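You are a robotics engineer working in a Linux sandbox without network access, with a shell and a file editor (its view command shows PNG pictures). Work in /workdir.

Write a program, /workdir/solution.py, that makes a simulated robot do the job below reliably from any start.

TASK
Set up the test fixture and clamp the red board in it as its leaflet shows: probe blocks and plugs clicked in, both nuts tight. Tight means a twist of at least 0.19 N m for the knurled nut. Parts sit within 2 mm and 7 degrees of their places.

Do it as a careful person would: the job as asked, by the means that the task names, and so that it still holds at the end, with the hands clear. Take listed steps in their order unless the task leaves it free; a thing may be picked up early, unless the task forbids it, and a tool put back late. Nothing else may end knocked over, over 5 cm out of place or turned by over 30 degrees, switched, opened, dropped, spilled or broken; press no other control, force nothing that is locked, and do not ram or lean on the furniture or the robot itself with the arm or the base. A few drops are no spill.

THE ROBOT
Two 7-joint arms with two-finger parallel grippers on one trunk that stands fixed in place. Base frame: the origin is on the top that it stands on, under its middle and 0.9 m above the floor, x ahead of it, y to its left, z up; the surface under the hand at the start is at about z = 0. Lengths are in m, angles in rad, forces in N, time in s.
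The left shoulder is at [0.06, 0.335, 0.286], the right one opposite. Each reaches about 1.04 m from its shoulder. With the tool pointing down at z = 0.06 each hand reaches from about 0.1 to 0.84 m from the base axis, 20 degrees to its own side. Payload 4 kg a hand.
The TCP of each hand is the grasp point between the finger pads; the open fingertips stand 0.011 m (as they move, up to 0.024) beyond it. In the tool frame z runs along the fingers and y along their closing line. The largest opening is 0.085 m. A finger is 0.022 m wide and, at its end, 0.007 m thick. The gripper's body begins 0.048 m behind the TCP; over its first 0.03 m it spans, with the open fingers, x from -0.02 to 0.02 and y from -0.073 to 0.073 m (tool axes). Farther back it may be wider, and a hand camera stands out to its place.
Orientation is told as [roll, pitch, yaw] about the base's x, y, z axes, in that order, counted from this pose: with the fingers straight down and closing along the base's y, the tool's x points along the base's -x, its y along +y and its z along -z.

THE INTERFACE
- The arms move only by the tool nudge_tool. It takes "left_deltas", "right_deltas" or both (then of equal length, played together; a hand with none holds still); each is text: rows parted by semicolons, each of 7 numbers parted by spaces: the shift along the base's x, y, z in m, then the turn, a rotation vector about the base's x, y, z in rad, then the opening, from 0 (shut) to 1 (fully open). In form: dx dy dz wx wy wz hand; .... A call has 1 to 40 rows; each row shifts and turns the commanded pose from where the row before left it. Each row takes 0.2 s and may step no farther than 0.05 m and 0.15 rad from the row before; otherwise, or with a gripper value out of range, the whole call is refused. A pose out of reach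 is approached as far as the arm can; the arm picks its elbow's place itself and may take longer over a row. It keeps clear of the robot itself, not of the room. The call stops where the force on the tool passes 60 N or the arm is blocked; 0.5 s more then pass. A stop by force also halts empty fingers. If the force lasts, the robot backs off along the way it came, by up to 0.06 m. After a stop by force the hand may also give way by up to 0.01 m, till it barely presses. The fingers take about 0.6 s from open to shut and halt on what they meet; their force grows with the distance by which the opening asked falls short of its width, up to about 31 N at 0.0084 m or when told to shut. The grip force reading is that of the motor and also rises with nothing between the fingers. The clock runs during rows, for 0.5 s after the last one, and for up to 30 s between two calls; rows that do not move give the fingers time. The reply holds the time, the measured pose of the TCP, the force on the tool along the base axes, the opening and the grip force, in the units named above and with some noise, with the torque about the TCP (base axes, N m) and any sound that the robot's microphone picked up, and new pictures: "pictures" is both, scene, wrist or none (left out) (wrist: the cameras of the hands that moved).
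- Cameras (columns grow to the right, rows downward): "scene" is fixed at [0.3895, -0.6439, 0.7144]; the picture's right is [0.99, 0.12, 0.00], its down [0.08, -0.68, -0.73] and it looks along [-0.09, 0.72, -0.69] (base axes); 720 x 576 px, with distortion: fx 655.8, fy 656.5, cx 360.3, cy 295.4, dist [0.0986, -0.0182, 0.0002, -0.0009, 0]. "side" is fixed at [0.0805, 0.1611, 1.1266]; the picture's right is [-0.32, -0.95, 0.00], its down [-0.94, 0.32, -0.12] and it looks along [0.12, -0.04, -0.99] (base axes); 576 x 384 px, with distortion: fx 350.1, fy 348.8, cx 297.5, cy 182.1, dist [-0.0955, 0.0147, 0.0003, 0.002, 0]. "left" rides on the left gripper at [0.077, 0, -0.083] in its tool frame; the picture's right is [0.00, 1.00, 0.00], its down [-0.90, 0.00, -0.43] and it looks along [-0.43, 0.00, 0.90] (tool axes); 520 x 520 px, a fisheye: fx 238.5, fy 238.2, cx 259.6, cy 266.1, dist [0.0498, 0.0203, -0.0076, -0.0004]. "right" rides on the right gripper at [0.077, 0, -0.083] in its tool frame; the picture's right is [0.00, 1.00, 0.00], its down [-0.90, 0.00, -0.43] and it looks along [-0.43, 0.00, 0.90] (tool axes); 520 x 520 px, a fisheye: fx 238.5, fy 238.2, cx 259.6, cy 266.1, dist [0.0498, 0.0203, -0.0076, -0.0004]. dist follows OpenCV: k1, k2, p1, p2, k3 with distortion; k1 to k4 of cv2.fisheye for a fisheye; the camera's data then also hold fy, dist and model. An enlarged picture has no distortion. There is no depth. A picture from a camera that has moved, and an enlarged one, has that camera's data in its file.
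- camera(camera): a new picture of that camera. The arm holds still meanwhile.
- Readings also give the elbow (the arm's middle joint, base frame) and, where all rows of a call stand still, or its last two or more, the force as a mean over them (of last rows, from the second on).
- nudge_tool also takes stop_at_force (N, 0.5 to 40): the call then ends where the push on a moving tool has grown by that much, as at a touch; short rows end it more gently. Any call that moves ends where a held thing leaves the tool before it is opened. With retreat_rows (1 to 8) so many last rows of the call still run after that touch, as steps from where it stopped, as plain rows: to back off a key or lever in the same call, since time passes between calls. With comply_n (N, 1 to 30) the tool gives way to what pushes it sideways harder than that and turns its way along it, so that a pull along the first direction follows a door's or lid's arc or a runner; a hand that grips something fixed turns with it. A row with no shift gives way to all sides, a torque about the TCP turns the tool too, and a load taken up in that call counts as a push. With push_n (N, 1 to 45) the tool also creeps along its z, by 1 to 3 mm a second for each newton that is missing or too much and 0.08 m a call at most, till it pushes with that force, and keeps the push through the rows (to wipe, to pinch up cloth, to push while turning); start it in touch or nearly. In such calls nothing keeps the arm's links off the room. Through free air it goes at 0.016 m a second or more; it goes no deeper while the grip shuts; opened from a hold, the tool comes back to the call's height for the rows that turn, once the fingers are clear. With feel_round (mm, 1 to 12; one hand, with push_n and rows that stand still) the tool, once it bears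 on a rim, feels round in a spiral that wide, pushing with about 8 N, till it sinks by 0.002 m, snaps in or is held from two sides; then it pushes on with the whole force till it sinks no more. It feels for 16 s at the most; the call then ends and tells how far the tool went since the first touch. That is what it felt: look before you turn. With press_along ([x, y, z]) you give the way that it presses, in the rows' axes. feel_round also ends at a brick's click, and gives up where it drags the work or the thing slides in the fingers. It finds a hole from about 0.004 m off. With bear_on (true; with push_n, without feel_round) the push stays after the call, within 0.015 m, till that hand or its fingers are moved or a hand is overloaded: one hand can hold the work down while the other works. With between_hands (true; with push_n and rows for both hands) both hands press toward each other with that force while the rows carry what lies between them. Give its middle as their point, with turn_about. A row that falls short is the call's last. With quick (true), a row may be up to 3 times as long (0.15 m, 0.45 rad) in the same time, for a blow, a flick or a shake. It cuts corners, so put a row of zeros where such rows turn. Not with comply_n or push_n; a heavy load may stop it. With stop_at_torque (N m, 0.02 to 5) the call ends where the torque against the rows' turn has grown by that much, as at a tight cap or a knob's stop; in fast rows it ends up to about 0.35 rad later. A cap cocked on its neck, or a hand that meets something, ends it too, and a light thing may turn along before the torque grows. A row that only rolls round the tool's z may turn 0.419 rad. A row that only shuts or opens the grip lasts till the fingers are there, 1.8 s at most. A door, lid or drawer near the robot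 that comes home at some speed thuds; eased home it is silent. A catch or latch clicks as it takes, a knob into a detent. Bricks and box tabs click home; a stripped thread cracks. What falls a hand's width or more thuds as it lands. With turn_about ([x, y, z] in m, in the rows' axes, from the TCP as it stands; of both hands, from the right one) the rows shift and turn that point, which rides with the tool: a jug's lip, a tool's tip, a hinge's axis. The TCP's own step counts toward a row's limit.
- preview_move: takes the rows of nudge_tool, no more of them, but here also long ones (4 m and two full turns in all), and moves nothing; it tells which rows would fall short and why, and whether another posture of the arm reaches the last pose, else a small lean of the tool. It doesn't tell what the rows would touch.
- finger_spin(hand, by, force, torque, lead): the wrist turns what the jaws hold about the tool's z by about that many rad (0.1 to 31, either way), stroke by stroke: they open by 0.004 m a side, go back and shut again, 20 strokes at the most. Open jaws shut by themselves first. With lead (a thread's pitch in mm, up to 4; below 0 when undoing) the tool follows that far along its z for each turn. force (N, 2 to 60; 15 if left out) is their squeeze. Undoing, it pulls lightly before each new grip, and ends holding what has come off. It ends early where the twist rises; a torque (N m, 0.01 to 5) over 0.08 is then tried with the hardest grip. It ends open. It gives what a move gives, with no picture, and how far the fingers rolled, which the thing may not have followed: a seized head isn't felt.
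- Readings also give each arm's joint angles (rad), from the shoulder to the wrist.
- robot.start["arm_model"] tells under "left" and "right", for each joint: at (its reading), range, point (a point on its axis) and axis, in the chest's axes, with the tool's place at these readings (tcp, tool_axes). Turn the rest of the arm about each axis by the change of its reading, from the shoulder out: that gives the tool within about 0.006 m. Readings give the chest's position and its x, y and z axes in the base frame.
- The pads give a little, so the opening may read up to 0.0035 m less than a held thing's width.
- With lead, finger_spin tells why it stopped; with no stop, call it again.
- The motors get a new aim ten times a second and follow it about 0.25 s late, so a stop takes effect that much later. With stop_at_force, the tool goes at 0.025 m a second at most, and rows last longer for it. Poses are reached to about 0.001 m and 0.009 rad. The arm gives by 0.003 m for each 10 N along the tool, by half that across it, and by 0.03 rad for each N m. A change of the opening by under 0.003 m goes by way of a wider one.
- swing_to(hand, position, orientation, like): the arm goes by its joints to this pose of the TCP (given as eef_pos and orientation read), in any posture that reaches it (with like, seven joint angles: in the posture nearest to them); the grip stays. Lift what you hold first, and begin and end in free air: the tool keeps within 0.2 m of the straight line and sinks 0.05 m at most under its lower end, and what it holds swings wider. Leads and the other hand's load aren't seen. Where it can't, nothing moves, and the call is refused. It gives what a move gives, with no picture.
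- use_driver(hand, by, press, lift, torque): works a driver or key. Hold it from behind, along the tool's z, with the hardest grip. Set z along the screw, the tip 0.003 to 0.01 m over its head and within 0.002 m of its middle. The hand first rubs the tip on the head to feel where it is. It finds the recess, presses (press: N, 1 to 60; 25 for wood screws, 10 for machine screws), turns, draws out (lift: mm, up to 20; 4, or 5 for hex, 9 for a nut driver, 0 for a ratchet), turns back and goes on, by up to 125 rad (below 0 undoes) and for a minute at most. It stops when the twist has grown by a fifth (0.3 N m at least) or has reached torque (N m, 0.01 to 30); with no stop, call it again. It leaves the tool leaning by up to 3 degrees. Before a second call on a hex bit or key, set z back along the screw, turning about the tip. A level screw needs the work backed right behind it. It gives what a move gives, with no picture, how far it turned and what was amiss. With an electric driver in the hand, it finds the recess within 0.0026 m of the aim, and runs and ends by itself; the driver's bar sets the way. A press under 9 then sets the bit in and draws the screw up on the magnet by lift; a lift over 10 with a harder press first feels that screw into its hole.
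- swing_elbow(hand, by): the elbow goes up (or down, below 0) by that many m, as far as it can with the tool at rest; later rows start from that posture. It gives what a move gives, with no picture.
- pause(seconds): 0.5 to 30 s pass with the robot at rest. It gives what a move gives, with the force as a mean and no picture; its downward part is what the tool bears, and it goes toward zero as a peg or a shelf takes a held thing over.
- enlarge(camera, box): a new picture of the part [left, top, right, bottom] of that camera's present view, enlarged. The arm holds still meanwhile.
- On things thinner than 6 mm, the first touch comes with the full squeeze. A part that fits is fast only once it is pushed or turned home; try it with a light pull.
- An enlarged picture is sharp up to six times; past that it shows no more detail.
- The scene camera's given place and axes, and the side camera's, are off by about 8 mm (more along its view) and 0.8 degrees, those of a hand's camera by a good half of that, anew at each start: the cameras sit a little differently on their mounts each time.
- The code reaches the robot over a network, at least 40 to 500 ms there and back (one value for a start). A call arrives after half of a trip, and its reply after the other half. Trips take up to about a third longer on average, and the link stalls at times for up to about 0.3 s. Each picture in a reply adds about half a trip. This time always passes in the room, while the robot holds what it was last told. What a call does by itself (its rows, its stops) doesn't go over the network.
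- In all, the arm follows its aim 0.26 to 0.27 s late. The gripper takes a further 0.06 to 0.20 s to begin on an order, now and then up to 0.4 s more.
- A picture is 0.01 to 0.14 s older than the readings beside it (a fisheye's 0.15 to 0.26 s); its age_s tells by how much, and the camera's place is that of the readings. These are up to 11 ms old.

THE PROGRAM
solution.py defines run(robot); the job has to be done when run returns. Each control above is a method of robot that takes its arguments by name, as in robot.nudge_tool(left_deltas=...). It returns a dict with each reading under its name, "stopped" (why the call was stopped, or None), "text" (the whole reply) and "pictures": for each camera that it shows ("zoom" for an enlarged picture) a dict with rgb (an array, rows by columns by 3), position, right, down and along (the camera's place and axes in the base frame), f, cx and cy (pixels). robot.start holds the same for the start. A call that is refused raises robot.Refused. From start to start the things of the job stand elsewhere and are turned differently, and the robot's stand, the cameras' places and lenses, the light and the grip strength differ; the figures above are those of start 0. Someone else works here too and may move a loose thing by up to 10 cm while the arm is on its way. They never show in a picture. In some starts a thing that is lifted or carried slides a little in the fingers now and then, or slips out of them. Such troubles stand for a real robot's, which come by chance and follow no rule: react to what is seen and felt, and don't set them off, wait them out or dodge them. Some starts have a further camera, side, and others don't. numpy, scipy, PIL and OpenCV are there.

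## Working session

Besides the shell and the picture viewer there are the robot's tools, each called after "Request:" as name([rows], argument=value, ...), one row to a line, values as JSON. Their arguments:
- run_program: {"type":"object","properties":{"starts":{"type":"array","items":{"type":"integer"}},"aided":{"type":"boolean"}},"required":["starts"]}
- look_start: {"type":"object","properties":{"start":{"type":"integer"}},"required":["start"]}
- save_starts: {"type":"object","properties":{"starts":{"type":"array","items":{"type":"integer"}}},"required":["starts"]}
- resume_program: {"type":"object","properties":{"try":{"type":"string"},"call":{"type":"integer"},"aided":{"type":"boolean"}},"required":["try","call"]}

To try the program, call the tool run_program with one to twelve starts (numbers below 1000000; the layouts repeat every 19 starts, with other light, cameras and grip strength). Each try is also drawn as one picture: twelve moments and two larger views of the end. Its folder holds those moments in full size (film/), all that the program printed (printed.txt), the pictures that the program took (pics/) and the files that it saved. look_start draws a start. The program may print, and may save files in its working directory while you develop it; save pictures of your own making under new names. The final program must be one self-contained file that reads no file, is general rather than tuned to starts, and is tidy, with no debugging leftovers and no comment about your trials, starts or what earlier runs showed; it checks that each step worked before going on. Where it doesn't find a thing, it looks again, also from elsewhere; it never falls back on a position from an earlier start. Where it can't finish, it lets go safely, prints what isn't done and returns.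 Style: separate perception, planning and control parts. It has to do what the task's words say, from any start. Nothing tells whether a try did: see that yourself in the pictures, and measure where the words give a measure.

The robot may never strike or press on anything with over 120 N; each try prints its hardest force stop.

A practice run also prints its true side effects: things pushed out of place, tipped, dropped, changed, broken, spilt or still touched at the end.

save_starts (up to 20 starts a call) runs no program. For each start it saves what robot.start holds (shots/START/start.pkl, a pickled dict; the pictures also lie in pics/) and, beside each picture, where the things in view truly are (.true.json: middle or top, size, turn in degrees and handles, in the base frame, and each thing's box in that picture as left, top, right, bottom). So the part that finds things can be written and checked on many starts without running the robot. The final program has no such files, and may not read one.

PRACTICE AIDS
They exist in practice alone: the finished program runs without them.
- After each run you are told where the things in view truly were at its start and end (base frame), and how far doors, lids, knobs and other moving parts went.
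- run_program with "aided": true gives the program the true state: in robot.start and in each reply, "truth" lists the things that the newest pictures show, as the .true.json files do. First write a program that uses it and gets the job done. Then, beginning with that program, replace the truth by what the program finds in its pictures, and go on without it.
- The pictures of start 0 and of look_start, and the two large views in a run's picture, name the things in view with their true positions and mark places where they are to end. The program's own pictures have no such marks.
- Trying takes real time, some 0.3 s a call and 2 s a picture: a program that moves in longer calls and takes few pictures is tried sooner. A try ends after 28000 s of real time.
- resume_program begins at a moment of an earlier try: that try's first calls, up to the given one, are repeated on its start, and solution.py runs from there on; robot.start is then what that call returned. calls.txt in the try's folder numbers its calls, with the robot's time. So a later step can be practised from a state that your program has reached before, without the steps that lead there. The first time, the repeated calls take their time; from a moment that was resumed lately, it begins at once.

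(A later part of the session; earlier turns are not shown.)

```bash
cd /workdir && python3 dev/show.py 021_start24 174 187 -j | cut -c1-330; python3 dev/show.py 021_start48 318 334 | cut -c1-150;  python3 dev/show.py 021_start54 'DROP|TROUBLE|SEATED|again|drive|NUT|STAGE|pop|NOTE' | cut -c1-130 | sed -n '1,200p' | awk 'NR<=70'
```

```text
== 021_start24
[174 336s] confirm v013 0.75 [0.7 0.4 -2.3] [2.2 -0.4 0.7] at [520.6 294. 8.] tilt 88 true[-0.6 1. 0] t90
[177 342s] took w 30.0 of 29.7 [0.4 0 0.6]
[177 342s] TROUBLE there is no clear route for the left hand
[178 348s] l 15 [285.9 215.7 100.] F [-0.2, -0.3, 0.8] w 0.03 [-0.337, 0.56, 0.098, 2.532, -1.15, 0.81, -0.023] left hand out of reach, approached as far as the arm can: row 9 (row 9: joint 4 at its end (1 is at the shoulder); short by 0.008 m and 0.0 rad)
[178 348s] TROUBLE the left hand was stopped on its way
[179 355s] l 25 [270.4 10.5 99.4] F [-0.4, 0.3, -0.1] w 0.03 [-0.035, 0.71, -0.723, 2.532, -2.611, 0.398, 0.555] left hand out of reach, approached as far as the arm can: row 19 (row 19: joint 4 at its end (1 is at the shoulder); short by 0.009 m and 0.0 rad)
[179 355s] TROUBLE the left hand was stopped on its way
[185 371s] swing_ l 1 {'by': 0.29897316382824823} [159.2 430. 72.1] F [-0.7, 0.4, -0.2] w 0.0348 [-1.686, 0.796, -0.576, 2.257, -3.028, -0.878, 2.569] left hand out of reach, approached as far as the arm can: row 1
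[187 374s] swing_ l 1 {'by': 0.042522068054509976} [158.4 430. 122.3] F [0.5, -0.1, -0.1] w 0.0348 [-1.796, 0.684, -0.726, 2.234, -3.056, -1.038, 2.527] left hand out of reach, approached as far as the arm can: row 1
[187 374s] PLAN blue probe block L STAGE 1.94 lean 43 45 w 29.7 short 0 real 754
== 021_start48
[318 511s] NOTE white-post:0.67 n 1 lost ['red board']
[318 511s] PLAN back support post L seat 0.16 lean 0 0 w 12.0 short 0 real 957
[322 519s] confirm v040 0.83 [0.6 0.3 0.3] [0.1 0.7 0] at [280.5 557.7 29.] tilt 0 true[-0.5 -0.7 9.] t180
[325 524s] took w 12.0 of 12.0 [-1.8 0 0.3]
[327 529s] fixture v041 0.72 234 [-0.5 -0.3 0.2] [0 0 -0.]
[328 529s] held v042 0.6 53 [-0.6 0.4 0] [0 -0.5 0] true[-0.7 1.5 9.8] t180
[331 534s] drive True heights [12.1 0.8 -0.6] moved [0.5 0.1 -12.7] [0.1 -0.1 0]
[334 537s] fixture v043 0.74 124 [0.3 -0.2 0] [0 0 0.2]
[334 537s] seated? v044 0.68 67 [0.7 0.3 0] [0 0 -0.] true[0.5 0.7 8.7] t180
[334 537s] SEATED back support post
[334 537s] PLAN front support post L seat 0.24 lean 9 9 w 12.0 short 0 real 999
== 021_start54
[70 67s] NOTE dark-plate:0.5 white-post:0.49 yellow-block:0.49 n 16 lost []
[105 176s] drive True heights [10.9 1.6 -0.4] moved [0.5 1. -11.3] [-0.2 -0.1 0.1]
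[108 180s] SEATED red probe block
[115 196s] DROP yellow probe block 11 17 [268.7 299.2 169.8]
[117 202s] TROUBLE the left hand was stopped on its way
[138 230s] NOTE n 0 lost ['yellow probe block']
[138 230s] TROUBLE it was not found
[179 277s] NOTE yellow-block:0.57 n 1 lost []
[179 277s] PLAN yellow probe block L STAGE 1.98 lean 45 45 w 29.7 short 0 real 641
[187 300s] TROUBLE there is no clear route for the left hand
[193 317s] PLAN yellow probe block L STAGE 2.15 lean 45 45 w 29.7 short 0 real 703
[200 335s] TROUBLE there is no clear route for the left hand
[206 348s] PLAN yellow probe block L STAGE 2.14 lean 45 45 w 29.7 short 0 real 751
[213 366s] TROUBLE there is no clear route for the left hand
[219 379s] PLAN yellow probe block L STAGE 2.17 lean 45 45 w 29.7 short 0 real 800
[231 412s] again yellow probe block
[236 428s] again yellow probe block
[249 451s] drive True heights [10.2 -0.6 -0.6] moved [-0.1 -0.2 -10.8] [0.2 -0.1 0]
[252 455s] SEATED yellow probe block
[266 479s] drive True heights [10.5 -0.4 -0.4] moved [0.4 -0.2 -10.9] [-0.2 0.1 0]
[269 483s] SEATED blue probe block
[277 499s] DROP orange probe block 10 15 [391.9 242.6 133.1]
[279 504s] TROUBLE the left hand was stopped on its way
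[303 535s] NOTE orange-block:0.39 n 1 lost []
[303 535s] PLAN orange probe block R STAGE 2.02 lean 45 45 w 29.7 short 0 real 1057
[316 574s] again orange probe block
[329 599s] drive True heights [10.3 -0.5 -0.5] moved [0.5 -0.5 -10.8] [-0.2 0.1 0]
[332 603s] SEATED orange probe block
[340 626s] DROP front locating pin 9 16 [450.5 244. 135.]
[342 631s] TROUBLE the left hand was stopped on its way
[369 662s] NOTE white-post:0.35 steel-pin:0.35 n 2 lost []
[369 662s] PLAN front locating pin L STAGE 1.53 lean 0 0 w 24.2 short 0 real 1274
[377 711s] TROUBLE the fingers missed it
[379 714s] PLAN front locating pin L STAGE 1.63 lean 0 0 w 19.9 short 0 real 1331
[383 740s] again front locating pin
[397 776s] drive True heights [8. -1.4 -3.5] moved [1.4 -0.1 -11.5] [0.3 0.1 0]
[400 781s] again front locating pin
[409 798s] drive True heights [0.2 0.2 0.1] moved [0.2 0.2 -0.1] [0.1 0.1 0]
[412 802s] SEATED front locating pin
[420 818s] DROP back locating pin 8 11 [239.2 248.6 163.7]
[422 822s] TROUBLE the right hand was stopped on its way
[447 859s] NOTE white-post:0.33 steel-pin:0.32 n 2 lost []
[447 859s] PLAN back locating pin R STAGE 0.64 lean 9 9 w 29.5 short 0 real 1536
[461 903s] again back locating pin
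[474 931s] drive True heights [7.4 -0.8 -1.5] moved [-0.7 -0.2 -8.9] [0.1 0 -0.1]
[475 933s] r 1 [248.7 227. 60.4] F [0.2, -0.1, 0.5] w 0.0177 heard: pop
[477 938s] again back locating pin
[489 959s] r 7 {'stop_at_force': 3} [252.1 213.4 63.4] F [-0.9, -0.5, -0.1] w 0.0159 heard: pop | row 2 (right hand): the force on
[489 959s] drive True heights [0 0 -0.1 -0.3] moved [0.4 -0.4 -0.4] [0.2 0.4 -0.3]
[491 962s] again yellow probe block
[502 980s] drive True heights [0.1 0.1 0.1 0] moved [0.1 0 -0.1] [0.2 0.2 0.1]
[505 983s] SEATED red probe block
[517 1002s] drive True heights [-0.5 -0.5 -0.5 -0.6] moved [0.1 0 -0.1] [0.1 0.2 0.1]
[520 1006s] SEATED yellow probe block
[531 1024s] r 7 {'stop_at_force': 3} [290.5 215.9 64.9] F [-0.2, -0.1, 0.2] w 0.0161 heard: pop | row 2 (right hand): the force on
[531 1024s] drive True heights [0.9 0.9 0.9 0.8] moved [0.3 -0.1 -0.2] [-0.1 0 0]
[533 1027s] again orange probe block
[545 1046s] drive True heights [0 0 0 -0.1] moved [0 0 -0.1] [0.2 0.1 0]
[548 1049s] SEATED yellow probe block
[559 1068s] drive True heights [-0.1 -0.2 -0.1 -0.2] moved [0 0 -0.1] [0.2 0.1 0]
[562 1070s] SEATED blue probe block
[573 1088s] drive True heights [-0.5 -0.5 -0.6 -0.6] moved [0.2 0.1 -0.1] [0 0.4 0.1]
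[576 1091s] SEATED orange probe block
[586 1109s] drive True heights [0. 0 0.1] moved [0.2 0.7 0.1] [0.2 0 0]
[589 1112s] SEATED back locating pin
[599 1134s] DROP back support post 8 11 [242.3 135.1 158.2]
[601 1139s] TROUBLE the right hand was stopped on its way
[622 1166s] NOTE steel-pin:0.31 n 1 lost ['back support post']
[622 1166s] TROUBLE it was not found
```

```bash
cd /workdir && python3 dev/show.py 021_start54 622 1100 | grep -E 'DROP|TROUBLE|SEATED|drive|PLAN|NOTE|confirm|took|held' | cut -c1-135 | awk 'NR<=62'
```

```text
[622 1166s] NOTE steel-pin:0.31 n 1 lost ['back support post']
[622 1166s] TROUBLE it was not found
[661 1210s] NOTE n 0 lost ['back support post']
[661 1210s] TROUBLE it was not found
[719 1284s] NOTE white-post:0.46 white-post:0.34 white-post:0.29 white-post:0.27 n 4 lost []
[719 1284s] PLAN back support post R seat 1.57 lean 59 27 w 12.0 short 4.0 real 2230
[723 1317s] confirm v082 0.0 [-3.6 -4.5 -3.4] [1.4 -0.2 2.1] at [218.2 -251.4 51.1] tilt 84 true?
[723 1317s] TROUBLE it is not where it was
[771 1374s] NOTE steel-pin:0.38 n 1 lost ['back support post']
[771 1374s] TROUBLE it was not found
[814 1427s] NOTE white-post:0.38 white-post:0.32 white-post:0.29 n 3 lost []
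[814 1427s] PLAN back support post R seat 0.3 lean 9 9 w 12.0 short 0 real 2526
[819 1463s] confirm v083 0.66 [0.1 0.4 0] [0 0 -0.] at [400.8 345.9 12.3] tilt 0 true[0.2 -0.9 -0.3] t0
[822 1469s] took w 12.2 of 12.0 [-0.7 0 0.1]
[825 1473s] held v085 0.69 47 [0. 0.2 0.1] [0.1 -0.7 0] true[0.3 -0.3 0.1] t1
[828 1479s] drive True heights [11.9 0.2 0.1] moved [0.4 -0.1 -11.8] [0. 0.1 0]
[831 1483s] SEATED back support post
[831 1483s] PLAN front support post R seat 2.19 lean 60 36 w 12.0 short 4.0 real 2591
[835 1490s] confirm v088 0.31 [-4.4 13.1 -20.4] [-0.7 -128.9 -124.8] at [218.2 -245.4 48.7] tilt 4 true?
[835 1490s] TROUBLE it is not where it was
[848 1520s] NOTE n 0 lost ['front support post']
[848 1520s] TROUBLE it was not found
[872 1552s] NOTE white-post:0.27 n 1 lost []
[872 1552s] PLAN front support post L STAGE 0.03 lean 6 0 w 12.0 short 0 real 2726
[874 1570s] TROUBLE there is no clear route for the left hand
[874 1570s] PLAN front support post L STAGE 0.54 lean 6 0 w 24.6 short 0 real 2744
[878 1584s] confirm v089 0.38 [-14.9 -33.9 -6.9] [-179.4 10.9 0.6] at [239.3 -251.7 86.1] tilt 83 true?
[878 1584s] PLAN front support post R STAGE 1.82 lean 29 54 w 12.0 short 0 real 2780
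[883 1614s] confirm v090 0.22 [-8.8 -2.8 -1.3] [-0.7 0.3 -1.9] at [230.9 -254.5 84.6] tilt 84 true?
[883 1614s] TROUBLE it is not where it was
[892 1635s] NOTE n 0 lost ['front support post']
[892 1635s] TROUBLE it was not found
[914 1661s] NOTE steel-pin:0.32 n 1 lost ['front support post']
[914 1661s] TROUBLE it was not found
[960 1709s] NOTE steel-pin:0.39 white-post:0.29 n 2 lost []
[960 1709s] PLAN front support post R STAGE 0.18 lean 9 9 w 12.0 short 0 real 3020
[966 1739s] confirm v091 0.37 [1.6 0.7 6.4] [0.3 -1.9 8.1] at [141.2 232.1 12.] tilt 92 true?
[966 1739s] PLAN front support post R STAGE 0.86 lean 16 18 w 12.0 short 0 real 3059
[970 1765s] confirm v092 0.46 [1.5 0.7 -6.4] [-0.5 1.8 -1.2] at [142.6 233.1 5.9] tilt 90 true?
[970 1765s] PLAN front support post R STAGE 1.2 lean 9 9 w 12.0 short 0 real 3097
[975 1793s] confirm v093 0.37 [1.5 2.3 0] [0.1 0 3.] at [144.3 234.7 5.9] tilt 90 true?
[977 1804s] TROUBLE the fingers met something
[978 1805s] PLAN front support post R STAGE 1.6 lean 9 9 w 23.5 short 0 real 3163
[983 1832s] confirm v094 0.41 [-2.8 1.7 0] [0.6 0.2 0.3] at [141.6 236.3 5.9] tilt 90 true?
[985 1844s] TROUBLE the fingers met something
[986 1846s] PLAN front support post R STAGE 1.79 lean 9 9 w 15.4 short 0 real 3289
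[990 1889s] confirm v095 0.53 [1.9 -2.8 13.] [0.3 -0.9 -2.5] at [143.3 234.1 18.8] tilt 91 true?
[990 1889s] PLAN front support post R STAGE 0.84 lean 17 18 w 12.0 short 0 real 3365
[994 1924s] confirm v096 0.51 [-0.3 1.2 -13.] [-0.3 0.9 0.9] at [143. 235. 5.9] tilt 90 true?
[994 1924s] PLAN front support post R STAGE 1.71 lean 9 9 w 15.4 short 0 real 3429
[998 1950s] confirm v097 0.51 [0.1 0.2 0] [0 0 0.8] at [143.2 235.1 5.9] tilt 90 true?
[1000 1955s] TROUBLE the fingers met something
[1002 1959s] PLAN front support post R STAGE 1.94 lean 18 18 w 23.6 short 0 real 3548
[1006 1997s] confirm v098 0.43 [0 0.2 0] [0 0 -0.8] at [143.1 235.5 5.9] tilt 90 true?
[1008 2011s] TROUBLE the fingers met something
[1009 2013s] PLAN front support post R STAGE 2.61 lean 9 9 w 19.9 short 0 real 3726
[1013 2052s] confirm v099 0.52 [-1.1 2.6 2.3] [-1.2 3.9 4.4] at [142.3 237.1 9.1] tilt 86 true?
[1015 2063s] TROUBLE the fingers met something
[1016 2065s] PLAN front support post R STAGE 2.62 lean 13 9 w 15.5 short 0 real 3913
[1020 2108s] confirm v100 0.54 [1.3 -1.7 -2.3] [1.2 -3.9 -4.4] at [143.3 236.4 5.9] tilt 90 true?
[1022 2112s] TROUBLE the fingers met something
[1023 2114s] PLAN front support post R STAGE 3.07 lean 18 18 w 23.6 short 0 real 4037
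```

```bash
cd /workdir && ls && wc -l src/*.py && cat build.sh && ls dev bak runs 2>/dev/null | head -100
```

```text
__pycache__
bak
build.sh
dev
exp.sh
pics
runs
shots
solution.py
src
start0
tr.py
   183 src/a_base.py
   164 src/b_things.py
   236 src/c_view.py
   269 src/d_find.py
   123 src/d_search.py
   499 src/e_plan.py
   170 src/f_control.py
   387 src/g_job.py
  2031 total
#!/bin/bash
# build.sh [dev [checkpoint]]: concatenates src to solution.py; with dev, appends the development hooks
cd /workdir
cat src/*.py > solution.py
if [ "$1" = dev ]; then printf '\n\nRESUME = "%s"\nexec(open("/workdir/dev/hooks.py").read())\n' "$2" >> solution.py; fi
python3 -c "import ast;ast.parse(open('solution.py').read())"
bak:
src_016
src_017
src_020
src_021
src_2200

dev:
__pycache__
a.png
all0.pkl
cal0.py
cal1.py
dims.py
ed.py
exp_probe.py
hooks.py
hooks_now.py
hooks_truth0.py
kept.py
lib.py
plan_test.py
prep
sheet.py
show.py
stats.py
svy.py
t1.py
t10.py
t11.py
t12.py
t13.py
t14.py
t15.py
t16.py
t17.py
t2.py
t3.py
t4.py
t5.py
t6.py
t7.py
t8.py
t9.py
undef.py
xlib.py

runs:
002_start0
003_start0
003_start1
003_start10
003_start19
003_start2
003_start3
004_start0
005_start0
006_start0
007_start0
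008_start0
009_start0
010_start0
011_start0
012_start3
013_start0
013_start10
013_start6
013_start8
014_start1
014_start16
014_start2
014_start3
014_start4
014_start5
014_start7
014_start9
015_start11
015_start12
015_start13
015_start14
015_start15
015_start17
015_start18
016_start0
016_start3
016_start6
016_start9
017_start20
017_start27
017_start33
017_start34
018_start27
019_start27
020_start29
020_start35
020_start39
020_start46
021_start21
021_start24
021_start48
```

```bash
cd /workdir && cat src/a_base.py src/b_things.py
```

```text
"""Set up the bed-of-nails test fixture and clamp the red board in it.

The file has these parts: geometry, the things of the job, perception, planning, control and the job itself.
Lengths are in metres and poses are 4 x 4 matrices in the robot's base frame, unless a comment says otherwise.
"""
import contextlib
import copy
import itertools
import re
from dataclasses import dataclass, field

import cv2
import numpy as np
from scipy.optimize import least_squares
from scipy.spatial.transform import Rotation

# ======================================================================================================================
# Geometry
# ======================================================================================================================

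MM = 0.001
X, Y, Z = np.eye(3)


def dot(a, b):
    return np.einsum("...i,...i->...", a, b)


def length_of(v):
    return np.sqrt(dot(v, v))


def unit(v):
    return v / (length_of(v)[..., None] + 1e-12)


def turn(vector):
    """The rotation matrix of a rotation vector."""
    return cv2.Rodrigues(np.asarray(vector, float))[0]


def turn_vector(rotation):
    return Rotation.from_matrix(rotation).as_rotvec()


def turn_onto(a, b):
    """The smallest rotation that takes the unit vector a to the unit vector b."""
    axis = np.cross(a, b)
    if np.linalg.norm(axis) < 1e-9:
        axis = np.cross(a, X if abs(a[0]) < 0.9 else Y)
    return turn(unit(axis) * np.arccos(np.clip(a @ b, -1, 1)))


def frame(position=(0, 0, 0), rotation=np.eye(3)):
    pose = np.eye(4)
    pose[:3, :3], pose[:3, 3] = rotation, position
    return pose


def inverse(pose):
    return frame(-pose[:3, :3].T @ pose[:3, 3], pose[:3, :3].T)


def apply(pose, points):
    return np.asarray(points) @ pose[:3, :3].T + pose[:3, 3]


def shifted(pose, step):
    return frame(pose[:3, 3] + step, pose[:3, :3])


def heading(vector):
    return np.arctan2(vector[..., 1], vector[..., 0])


def tilt(pose):
    """The angle between a pose's z axis and the vertical."""
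    return np.arccos(np.clip(pose[2, 2], -1, 1))


def levelled(pose):
    """The upright pose on the bench that is nearest to this one."""
    return frame(pose[:3, 3] * [1, 1, 0], turn(heading(pose[:3, 0]) * Z))


def gap(a, b):
    """The distance and the angle between two poses."""
    return np.linalg.norm(a[:3, 3] - b[:3, 3]), np.linalg.norm(turn_vector(a[:3, :3] @ b[:3, :3].T))


class Shape:
    """A rigid body of upright boxes and cylinders with flat marks on it, given in millimetres.

    boxes, panes: (x, y, foot, top, length, width); panes are see-through.  rounds: (x, y, foot, top, radius).
    circles: (x, y, z, radius).  oblongs: (x, y, z, length, width).  pitch: the spacing of points on its edges.
    """

    def __init__(self, boxes=(), rounds=(), panes=(), circles=(), oblongs=(), pitch=1.5):
        self.boxes, self.panes = (np.reshape(b, (-1, 6)) * MM for b in (boxes, panes))
        self.rounds = np.reshape(rounds, (-1, 5)) * MM
        self.pitch = pitch * MM
        pieces, hull = [], []
        for x, y, foot, top, length, width in [*self.boxes, *self.panes]:
            low, high = self._corners(x, y, foot, length, width), self._corners(x, y, top, length, width)
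            pieces += self._loop(low) + self._loop(high) + [self._line(a, b) for a, b in zip(low, high)]
            hull += [low, high]
        for x, y, foot, top, radius in self.rounds:
            rims = [self._circle(x, y, z, radius) for z in (foot, top)]
            pieces += rims
            hull += [points for points, _ in rims]
        pieces += [self._circle(*c) for c in np.reshape(circles, (-1, 4)) * MM]
        for oblong in np.reshape(oblongs, (-1, 5)) * MM:
            pieces += self._loop(self._corners(*oblong))
        self.points, self.tangents = (np.vstack(a) for a in zip(*pieces))
        self.hull = np.vstack(hull)
        self.middle = (self.hull.min(0) + self.hull.max(0)) / 2
        self.reach = np.linalg.norm(self.hull - self.middle, axis=1).max()

    @staticmethod
    def _corners(x, y, z, length, width):
        return np.array([[x + a * length / 2, y + b * width / 2, z] for a, b in ((-1, -1), (1, -1), (1, 1), (-1, 1))])

    def _line(self, a, b):
        n = min(max(round(length_of(b - a) / self.pitch), 1), 24)
        return a + (np.arange(0.5, n) / n)[:, None] * (b - a), np.ones((n, 1)) * unit(b - a)

    def _loop(self, corners):
        return [self._line(a, b) for a, b in zip(corners, np.roll(corners, -1, 0))]

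    def _circle(self, x, y, z, radius):
        angles = np.linspace(0, 2 * np.pi, max(12, round(2 * np.pi * radius / self.pitch)), endpoint=False)
        out = np.c_[np.cos(angles), np.sin(angles), 0 * angles]
        return [x, y, z] + radius * out, np.cross(Z, out)

    def edges(self, eye):
        """Points and tangents of the edges and outlines that are in view from the eye (all in the shape's frame)."""
        pieces = [(self.points, self.tangents)]
        for x, y, foot, top, radius in self.rounds:
            to_eye = eye - [x, y, 0]
            spread = np.arccos(min(1, radius / (np.hypot(*to_eye[:2]) + 1e-9)))
            for angle in heading(to_eye) + np.array([-spread, spread]):
                side = np.array([x + radius * np.cos(angle), y + radius * np.sin(angle), 0])
                pieces.append(self._line(side + foot * Z, side + top * Z))
        points, tangents = (np.vstack(a) for a in zip(*pieces))
        keep = ~self.hides(points, eye) & (np.abs(dot(tangents, unit(eye - points))) < 0.93)
        return points[keep], tangents[keep]

    def hides(self, points, eye, margin=-0.1 * MM):
        """Which points have the shape, grown by the margin, between themselves and the eye."""
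        hidden, start = np.zeros(len(points), bool), np.ascontiguousarray(points.T)
        way = eye[:, None] - start + 1e-12
        for x, y, foot, top, length, width in self.boxes:
            low = (np.array([[x - length / 2], [y - width / 2], [foot]]) - margin - start) / way
            high = (np.array([[x + length / 2], [y + width / 2], [top]]) + margin - start) / way
            hidden |= np.minimum(low, high).max(0, initial=0) < np.maximum(low, high).min(0, initial=1)
        for x, y, foot, top, radius in self.rounds:
            low, high = (foot - margin - start[2]) / way[2], (top + margin - start[2]) / way[2]
            first, last = np.maximum(np.minimum(low, high), 0), np.minimum(np.maximum(low, high), 1)
            u, v = start[0] - x, start[1] - y
            nearest = np.minimum(np.maximum(-(u * way[0] + v * way[1]) / (way[0] ** 2 + way[1] ** 2), first), last)
            hidden |= (first < last) & (np.hypot(u + nearest * way[0], v + nearest * way[1]) < radius + margin)
        return hidden

    def distance(self, points):
        """The signed distance of points (in the shape's frame) from its surface."""
        x, y, z = np.moveaxis(points, -1, 0)
        excesses = [(abs(x - b[0]) - b[4] / 2, abs(y - b[1]) - b[5] / 2, np.maximum(b[2] - z, z - b[3]))
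                    for b in [*self.boxes, *self.panes]]
        excesses += [(np.hypot(x - r[0], y - r[1]) - r[4], np.maximum(r[2] - z, z - r[3])) for r in self.rounds]
        nearest = np.full(x.shape, np.inf)
        for excess in map(np.array, excesses):
            nearest = np.minimum(nearest, np.sqrt((excess.clip(0) ** 2).sum(0)) + excess.max(0).clip(None, 0))
        return nearest

    def resting(self, rotation, x, y, level=0.0):
        """The pose with this rotation in which the middle is over (x, y) and the lowest point is at the level."""
        middle = rotation @ self.middle
        return frame([x - middle[0], y - middle[1], level - (self.hull @ rotation[2]).min()], rotation)


def distance_from(solids, points):
    """The distance of the points from the nearest of the solids, which are (shape, pose) pairs."""
    return np.min([shape.distance(apply(inverse(pose), points)) for shape, pose in solids], axis=0)


# ======================================================================================================================
# The things of the job and the leaflet's steps (sizes in millimetres)
# ======================================================================================================================

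SIDES = (-1, 1)
DECK, STUD_TOP, TRAY = 36, 95, 13

BENCH = Shape(boxes=[(0, 0, -500, 0, 5000, 5000)], pitch=5000)

# The fixture's frame lies on the bench under its middle: x runs to the leaflet's right, y away from the sockets.
FIXTURE = Shape(
    boxes=[(0, 0, 0, 24, 219.5, 169.5), (0, 18, 24, DECK, 214, 116)]
    + [(34 * a, -66.3, 24, 33.4, 33, 13.5) for a in SIDES],
    rounds=[(92 * a, 18, DECK, STUD_TOP - 1.5, 3) for a in SIDES],
    circles=[(56 * a, 18 + 32 * b, DECK, r) for a in SIDES for b in SIDES for r in (3, 6.05)],
    oblongs=[(24 * a, 18 + 19 * b, DECK, 24.5, 10.5) for a in SIDES for b in SIDES], pitch=2.5)

# Colours as (hue in degrees, its tolerance, least and most saturation, least and most brightness), the bench being white.
COLOURS = {"deck": (44, 10, 0.25, 0.5, 0.55, 1.3), "ledge": (212, 15, 0.17, 0.42, 0.25, 0.8),
           "red": (0, 12, 0.25, 1, 0.2, 3), "orange": (22, 9, 0.42, 1, 0.3, 3), "yellow": (44, 12, 0.47, 1, 0.25, 3),
           "blue": (224, 15, 0.38, 1, 0.25, 3), "purple": (265, 20, 0.25, 1, 0.2, 3), "black": (0, 180, 0, 0.3, 0, 0.3),
           "dark": (0, 180, 0, 0.25, 0, 0.5), "pane": (205, 15, 0.04, 0.16, 0.7, 1.2),
           "pale": (0, 180, 0, 0.18, 0.5, 3), "steel": (220, 80, 0.01, 0.18, 0.3, 3), "white": (45, 80, 0.005, 0.18, 0.4, 3)}

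# The leaflet's frame lies in the middle of its lower edge, with y running up the sheet.
LEAFLET = Shape(boxes=[(0, 150, -2, 0, 421, 300)], pitch=8,
                oblongs=[(0, 137.5, 0, 402, 263), (0, 138, 0, 402, 88), (0, 181.5, 0, 202, 175)])
LEAFLET_STAND = Shape(boxes=[(0, 150, -250, 0, 430, 300)], pitch=100)
BIN = Shape(panes=[(0, 0, 0, 102, 160, 204)], pitch=8)
SPOOL = Shape(rounds=[(0, 0, 0, 48, 30)], circles=[(0, 0, z, 30.2) for z in (3, 45)], pitch=4)
LARGE_TRAY, SMALL_TRAY = (Shape(boxes=[(0, 0, 0, TRAY, *size)], pitch=6) for size in ((209, 149), (88, 199)))

# What stands round the work: about where it is sought (m ahead of the robot and left of the fixture), its stance and
# how far from there it may be.
FURNISHINGS = [(LEAFLET, (0.56, 0, 0), turn(-Z * np.pi / 2) @ turn(X * np.pi / 3), 0.2),
               (BIN, (0.38, -0.58, 0), np.eye(3), 0.15), *[(SPOOL, (0.18, -0.56, 0), np.eye(3), 0.15)] * 2,
               (LARGE_TRAY, (0.33, 0.24, 0), np.eye(3), 0.17), (SMALL_TRAY, (0.25, -0.27, 0), np.eye(3), 0.17)]

ON_SIDE = (turn(X * np.pi / 2), turn(Y * np.pi / 2))
ON_HEAD = turn(X * np.pi)


@dataclass(frozen=True, eq=False)
class Kind:
    """A kind of part.  Its frame lies under its middle when it stands as it does in the fixture.

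    hold: (foot, top, length, width) of the piece that the fingers take.  floor: how far down they may reach on it.
    yaws: in how many ways it fits its place.  rests: the other ways in which it can lie on the bench.
    entry: its way down from the first touch to its seat.  push: the force that seats it, in N.
    fair: the share of its edges that a close picture has to bear out for a pose to be relied on.
    clicks: it has a catch.  thread: the last part of its way down, for which it has to be screwed.
    """
    shape: Shape
    hold: tuple
    floor: float
    yaws: int
    rests: tuple
    entry: float
    push: float
    fair: float
    clicks: bool = False
    thread: float = 0

    @property
    def round(self):
        return self.yaws > 2

    @property
    def large(self):
        return self.shape.reach > 0.05

    @property
    def core(self):
        """The middle of the hold."""
        return Z * (self.hold[0] + self.hold[1]) / 2 * MM


STEM, COLLAR = (0, 0, 0, 9.3, 2.8), (0, 0, 9.3, 24.6, 5.95)
BLOCK = Kind(Shape(boxes=[(0, 0, 0, 7.6, 24, 10), (0, 0, 7.6, 18.9, 29.7, 15.8)]),
             hold=(7.6, 18.9, 29.7, 15.8), floor=9.5, yaws=2, rests=(*ON_SIDE, ON_HEAD),
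             entry=7.6, push=25, fair=0.58, clicks=True)
PIN = Kind(Shape(rounds=[STEM, COLLAR, (0, 0, 24.6, 29.5, 1.9)], pitch=1),
           hold=(9.3, 24.6, 12, 12), floor=10.8, yaws=24, rests=ON_SIDE[:1], entry=9, push=10, fair=0.53)
POST = Kind(Shape(rounds=[STEM, COLLAR], pitch=1),
            hold=(9.3, 24.6, 12, 12), floor=10.8, yaws=24, rests=(ON_SIDE[0], ON_HEAD), entry=9, push=10, fair=0.5)
BOARD = Kind(Shape(boxes=[(0, 0, 0, 1.6, 128, 80), (0, 0, 1.6, 14.2, 26.4, 20.5), (-8, -32.5, 1.6, 9.5, 44, 6.8)],
                   circles=[(56 * a, 32 * a, 1.6, r) for a in SIDES for r in (2.24, 4.2)],
                   oblongs=[(-37.7, 4, 3, 11, 11), (36, 4, 3, 11, 11)], pitch=2),
             hold=(1.6, 14.2, 26.4, 20.5), floor=4, yaws=1, rests=(), entry=6.4, push=8, fair=0.47)
SLEEVE = Kind(Shape(rounds=[(0, 0, 0, 39.8, 8.9)], circles=[(0, 0, z, 3.45) for z in (0, 39.8)]),
              hold=(14, 39.8, 17.8, 17.8), floor=16, yaws=24, rests=ON_SIDE[:1], entry=STUD_TOP - DECK, push=8, fair=0.58)
PLATE = Kind(Shape(boxes=[(0, 0, 30, 51.7, 48.8, 16.3)], panes=[(0, 0, 22, 30, 214, 84)],
                   rounds=[(40 * a, 22 * b, 0, 22, 4) for a in SIDES for b in SIDES],
                   circles=[(92 * a, 0, z, 3.6) for a in SIDES for z in (22, 30)], pitch=2),
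             hold=(30, 51.7, 48.8, 16.3), floor=33, yaws=2, rests=(), entry=19, push=8, fair=0.38)
NUT = Kind(Shape(rounds=[(0, 0, 0, 4.5, 6.5), (0, 0, 4.5, 15.2, 12.6)], circles=[(0, 0, z, 3.3) for z in (0, 15)]),
           hold=(4.5, 15, 26, 26), floor=4.5, yaws=24, rests=(ON_SIDE[0], ON_HEAD),
           entry=11, push=8, fair=0.56, thread=4.8)
PLUG = Kind(Shape(boxes=[(0, 0, 0, 8.4, 27, 8), (0, 0, 8.4, 30.7, 34.2, 14)]),
            hold=(8.4, 30.7, 34, 14.5), floor=14, yaws=2, rests=(*ON_SIDE, ON_HEAD),
            entry=5.4, push=25, fair=0.45, clicks=True)


@dataclass(eq=False)
class Part:
    """A part and its seat in the fixture's frame.

    pose: where it lies, in the base frame, or None while it is held or lost.  place: where it was last known to be.
    vague: it lies on something else, so askew or so hard to make out that its pose is in doubt.
    fast: it was felt to go home, to click or to be tight.  seated: it was then also seen in its seat.
    """
    name: str
    kind: Kind
    colour: str
    seat: tuple
    pose: np.ndarray = None
    place: np.ndarray = None
    vague: bool = False
    fast: bool = False
    seated: bool = False
    goes: int = 0
    searches: int = 0
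    failed_grips: list = field(default_factory=list)

    @property
    def sort(self):
        return self.kind, self.colour

    @property
    def home(self):
        return frame(np.array(self.seat) * MM)

    @property
    def standard(self):
        """The score asked of a fit of this part.  It is lowered with each go, as the light may be poor."""
        return max(0.27, self.kind.fair - 0.015 * self.goes)

    def misfit(self, pose):
        """How far a pose in the fixture's frame is beside the seat and above it, and by what angle it is off."""
        off, sector = apply(pose, self.kind.core) - apply(self.home, self.kind.core), 2 * np.pi / self.kind.yaws
        yaw = 0 if self.kind.round else (heading(pose[:3, 0]) + sector / 2) % sector - sector / 2
        return length_of(off[:2]), off[2], max(tilt(pose), abs(yaw))


def leaflet_steps():
    """The parts in the leaflet's order."""
    return [Part("red probe block", BLOCK, "red", (-24, 37, 28.4)),
            Part("yellow probe block", BLOCK, "yellow", (24, 37, 28.4)),
            Part("blue probe block", BLOCK, "blue", (-24, -1, 28.4)),
            Part("orange probe block", BLOCK, "orange", (24, -1, 28.4)),
            Part("front locating pin", PIN, "steel", (-56, -14, 27)),
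            Part("back locating pin", PIN, "steel", (56, 50, 27)),
            Part("back support post", POST, "white", (-56, 50, 27)),
            Part("front support post", POST, "white", (56, -14, 27)),
            Part("red board", BOARD, "red", (0, 18, 52.1)),
            Part("left stop sleeve", SLEEVE, "black", (-92, 18, DECK)),
            Part("right stop sleeve", SLEEVE, "black", (92, 18, DECK)),
            Part("pressure plate", PLATE, "dark", (0, 18, 54)),
            Part("left knurled nut", NUT, "yellow", (-92, 18, 84)),
            Part("right knurled nut", NUT, "yellow", (92, 18, 84)),
            Part("purple plug", PLUG, "purple", (-34, -66.3, 28)),
            Part("white plug", PLUG, "white", (34, -66.3, 28))]
```

```bash
cd /workdir && cat src/c_view.py
```

```text
# ======================================================================================================================
# Perception: pictures, and fitting shapes to their edges
# ======================================================================================================================

def bench_white(rgb):
    """The colour of the bench, which is the largest bright thing in a wide picture."""
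    pixels = rgb[::3, ::3].reshape(-1, 3).astype(np.float32)
    brightness = pixels.sum(1)
    low, high = np.percentile(brightness, [75, 92])
    return np.median(pixels[(brightness >= low) & (brightness <= high)], axis=0)


class View:
    """A picture with its camera.

    mount corrects the camera's given pose, cover lists the (shape, pose) pairs that may stand in front of things,
    white is the colour in which this camera shows the bench, and filled marks the pixels that hold something.
    """

    def __init__(self, picture, mount=np.eye(4), cover=(), white=None, filled=None):
        left, _, right = np.linalg.svd(np.array([picture[k] for k in ("right", "down", "along")]).T)
        self.given = frame(picture["position"], left @ right)
        self.pose = self.given @ mount
        self.focal = np.array([picture["f"], picture.get("fy", picture["f"])])
        self.centre = np.array([picture["cx"], picture["cy"]])
        self.fisheye = np.array(picture["dist"], float) if picture.get("model") == "fisheye" else None
        self.rgb = picture["rgb"]
        self.cover = list(cover)
        self.white = bench_white(self.rgb) if white is None else white
        self.filled = np.ones(self.rgb.shape[:2], np.uint8) if filled is None else filled.astype(np.uint8)
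        if self.fisheye is not None:
            self.filled = cv2.circle(0 * self.filled, self.centre.astype(int), int(0.55 * len(self.rgb)), 1, -1)
        self._tensors = {}

    @property
    def eye(self):
        return self.pose[:3, 3]

    def project(self, points):
        local = (points - self.eye) @ self.pose[:3, :3]
        if self.fisheye is None:
            return local[..., :2] / np.maximum(local[..., 2:], 1e-3) * self.focal + self.centre
        off = length_of(local[..., :2])[..., None] + 1e-12
        angle = np.arctan2(off, local[..., 2:])
        bent = angle * np.polyval([*self.fisheye[::-1], 1], np.minimum(angle, 1.5) ** 2)
        return local[..., :2] / off * bent * self.focal + self.centre

    def rays(self, pixels):
        flat = (np.asarray(pixels, float) - self.centre) / self.focal
        if self.fisheye is None:
            return unit(np.concatenate([flat, np.ones_like(flat[..., :1])], -1)) @ self.pose[:3, :3].T
        angles = np.linspace(0, 1.5, 300)
        angle = np.interp(np.linalg.norm(flat, axis=-1, keepdims=True),
                          angles * np.polyval([*self.fisheye[::-1], 1], angles ** 2), angles)
        return np.concatenate([unit(flat) * np.sin(angle), np.cos(angle)], -1) @ self.pose[:3, :3].T

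    def on_level(self, pixels, level):
        rays = self.rays(pixels)
        return self.eye + rays * ((level - self.eye[2]) / np.minimum(rays[..., 2:], -1e-3))

    def pixel_size(self, point):
        return np.linalg.norm(point - self.eye) / self.focal[0]

    def shows(self, points, margin=0.5 * MM):
        """Which points are inside the picture and not covered."""
        pixels = self.project(points)
        inside = (pixels > 3) & (pixels < np.array(self.rgb.shape[1::-1]) - 4)
        shown = inside[..., 0] & inside[..., 1]
        shown[shown] = self.filled[tuple(pixels[shown].astype(int).T[::-1])] > 0
        for shape, pose in self.cover:
            back = inverse(pose)
            shown[shown] = ~shape.hides(apply(back, points[shown]), apply(back, self.eye), margin)
        return shown

    def behind(self, shape, pose):
        """This view with one more thing that may stand in front."""
        view = copy.copy(self)
        view.cover = self.cover + [(shape, pose)]
        return view

    def around(self, point, radius):
        """The part of this view that shows a ball, with no more cover than may hide some of it."""
        ball = point + radius * np.array(list(itertools.product(np.linspace(-1, 1, 5), repeat=3)))
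        pixels, size = self.project(ball), np.array(self.rgb.shape[1::-1])
        low = np.clip(pixels.min(0), 0, size - 16).astype(int)
        high = np.clip(pixels.max(0), low + 16, size).astype(int)
        part, window = copy.copy(self), np.s_[low[1]:high[1], low[0]:high[0]]
        part.rgb, part.filled, part.centre, part._tensors = self.rgb[window], self.filled[window], self.centre - low, {}
        part.cover = [(shape, pose) for shape, pose in self.cover
                      if shape.hides(apply(inverse(pose), ball), apply(inverse(pose), self.eye), radius / 4).any()]
        return part

    def sample(self, image, pixels):
        flat = pixels.reshape(-1, pixels.shape[-2], 2).astype(np.float32, copy=False)
        values = cv2.remap(image, flat, None, cv2.INTER_LINEAR, borderMode=cv2.BORDER_REPLICATE)
        return values.reshape(*pixels.shape[:-1], *image.shape[2:])

    def colours(self, points):
        """Hue, saturation and brightness at the points, with the bench as white."""
        rgb = self.sample(cv2.blur(self.rgb, (3, 3)), self.project(points)) / self.white
        return cv2.cvtColor(rgb.reshape(-1, 1, 3).astype(np.float32), cv2.COLOR_RGB2HSV).reshape(rgb.shape)

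    def tensor(self, blur):
        """Products of the colour gradients (xx, xy, yy) at this blur, and the contrast that counts as an edge."""
        if blur not in self._tensors:
            image = cv2.GaussianBlur(np.log(self.rgb.astype(np.float32) + 25), (0, 0), blur)
            gx, gy = (cv2.Sobel(image, -1, *order, scale=blur / 8) for order in ((1, 0), (0, 1)))
            products = np.dstack([dot(gx, gx), dot(gx, gy), dot(gy, gy)]) / 3
            noise = np.sqrt(np.percentile(products[::4, ::4, 0] + products[::4, ::4, 2], 30))
            self._tensors[blur] = products, max(0.008, 2.8 * noise)
        return self._tensors[blur]

    def contrast(self, pixels, normals, blur):
        """The contrast across the normals at the pixels, in units of what counts as an edge."""
        products, threshold = self.tensor(blur)
        xx, xy, yy = np.moveaxis(self.sample(products, pixels), -1, 0)
        u, v = np.moveaxis(normals.astype(np.float32), -1, 0)
        across = np.maximum(xx * u * u + 2 * xy * u * v + yy * v * v, 0)
        return np.maximum(np.sqrt(across) - np.sqrt(np.maximum(xx + yy - across, 0)), 0) / threshold


class Outline:
    """The points of a shape's edges that a view shows, with the picture's edges that lie beside them."""

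    def __init__(self, view, shape, pose):
        points, tangents = shape.edges(apply(inverse(pose), view.eye))
        shown = view.shows(apply(pose, points))
        self.view, self.points = view, points[shown]
        self.pixels = view.project(apply(pose, self.points))
        along = unit(view.project(apply(pose, self.points + 1e-4 * tangents[shown])) - self.pixels)
        self.normals = along[:, ::-1] * [1, -1]

    def probe(self, reach):
        """Finds the picture's edges within reach (in pixels) of each point: their offsets and their weights."""
        blur = 1.0 if reach < 14 else 2.0
        steps = np.arange(-np.ceil(reach / blur) - 1, np.ceil(reach / blur) + 2) * blur
        profile = self.view.contrast(self.pixels[:, None] + steps[:, None] * self.normals[:, None],
                                     self.normals[:, None], blur)
        before, here, after = profile[:, :-2], profile[:, 1:-1], profile[:, 2:]
        summits = 0.5 * (after - before) / np.maximum(2 * here - before - after, 1e-6)
        self.offsets = steps[1:-1] + blur * summits.clip(-1, 1)
        self.weights = np.where((here > before) & (here >= after), here ** 2 / (1 + here ** 2), 0)
        self.strengths = self.weights * (1 + 0.3 * np.log1p(here))

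    def moved(self, pose):
        return dot(self.view.project(apply(pose, self.points)) - self.pixels, self.normals)

    def pull(self, pose, spread):
        """For each point, how far the picture's edges pull it along its normal, and how firmly."""
        misses = self.offsets - self.moved(pose)[:, None]
        shares = self.strengths * np.exp(-0.5 * (misses / spread) ** 2)
        total = shares.sum(1)
        return (shares * misses).sum(1) / (total + 1e-9), total / (total + 0.2)

    def support(self, spread):
        return (self.weights * np.exp(-0.5 * (self.offsets / spread) ** 2)).max(1)


@dataclass
class Fit:
    """A fitted pose, the share of the shape's edges that the pictures bear out, and how many points were in view."""
    pose: np.ndarray
    score: float = 0.0
    count: int = 0


def outlines(views, shape, pose):
    return [o for o in (Outline(view, shape, pose) for view in views) if len(o.points) >= 8]


def nudged(shape, pose, step):
    """The pose shifted by step[:3] and turned about the shape's middle by step[3:]."""
    middle, rotation = apply(pose, shape.middle), turn(step[3:])
    return frame(middle + step[:3] + rotation @ (pose[:3, 3] - middle), rotation @ pose[:3, :3])


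def rate(views, shape, pose):
    supports = [np.zeros(0)]
    for outline in outlines(views, shape, pose):
        spread = max(0.9, 0.3 * MM / outline.view.pixel_size(apply(pose, shape.middle)))
        outline.probe(min(13.0, 3 * spread))
        supports.append(outline.support(spread))
    supports = np.concatenate(supports)
    return Fit(pose, supports.sum() / (len(supports) + 5), len(supports))


def refine(views, shape, pose, freedom, reach=2 * MM, axes=np.eye(3)):
    """Fits the shape to the edges in the views, starting within reach of the pose.

    freedom gives the likely size of its shifts along, and of its turns about, the three axes.
    """
    basis = np.kron(np.eye(2), axes) * freedom
    step, start = np.zeros(6), pose
    for size in (reach / 2, reach / 5, 0.15 * MM):
        found = outlines(views, shape, pose)
        spreads, slopes = [], []
        trials = [nudged(shape, start, basis @ (step + 0.01 * e)) for e in np.eye(6)]
        for outline in found:
            spreads.append(max(0.8, size / outline.view.pixel_size(apply(pose, shape.middle))))
            outline.probe(3 * spreads[-1])
            slopes.append(np.array([outline.moved(trial) / 0.01 for trial in trials]).T)
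        for _ in range(4):
            normal, right = np.eye(6), -step
            for outline, spread, slope in zip(found, spreads, slopes):
                pull, firmness = outline.pull(pose, spread)
                weighted = slope.T * firmness * min(1, 40 / len(pull)) / spread ** 2
                normal, right = normal + weighted @ slope, right + weighted @ pull
            step = step + np.linalg.solve(normal, right)
            pose = nudged(shape, start, basis @ step)
    return rate(views, shape, pose)


def slide(views, shape, pose, steps, grain):
    """Scores the pose shifted by each of the steps, which are about grain apart."""
    total, count = np.zeros(len(steps)), 5
    for outline in outlines(views, shape, pose):
        middle = apply(pose, shape.middle)
        every = max(1, len(outline.points) // 50)
        blur = min((1.0, 2.0, 4.0), key=lambda b: abs(b - 0.5 * grain / outline.view.pixel_size(middle)))
        if grain > 5 * MM:
            pixels = outline.view.project(apply(pose, outline.points[::every]) + steps[:, None])
        else:
            moves = outline.view.project(middle + steps) - outline.view.project(middle)
            pixels = outline.pixels[::every].astype(np.float32) + moves[:, None].astype(np.float32)
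        contrast = outline.view.contrast(pixels, outline.normals[::every], blur)
        contrast *= outline.view.sample(outline.view.filled, pixels)
        total += (contrast ** 2 / (2 + contrast ** 2)).sum(1)
        count += contrast.shape[1]
    return total / count


def grid(reach, grain, first=X, second=Y):
    line = np.arange(-round(reach / grain), round(reach / grain) + 1) * grain
    return np.array([a * first + b * second for a in line for b in line if np.hypot(a, b) <= reach + grain / 2])
```

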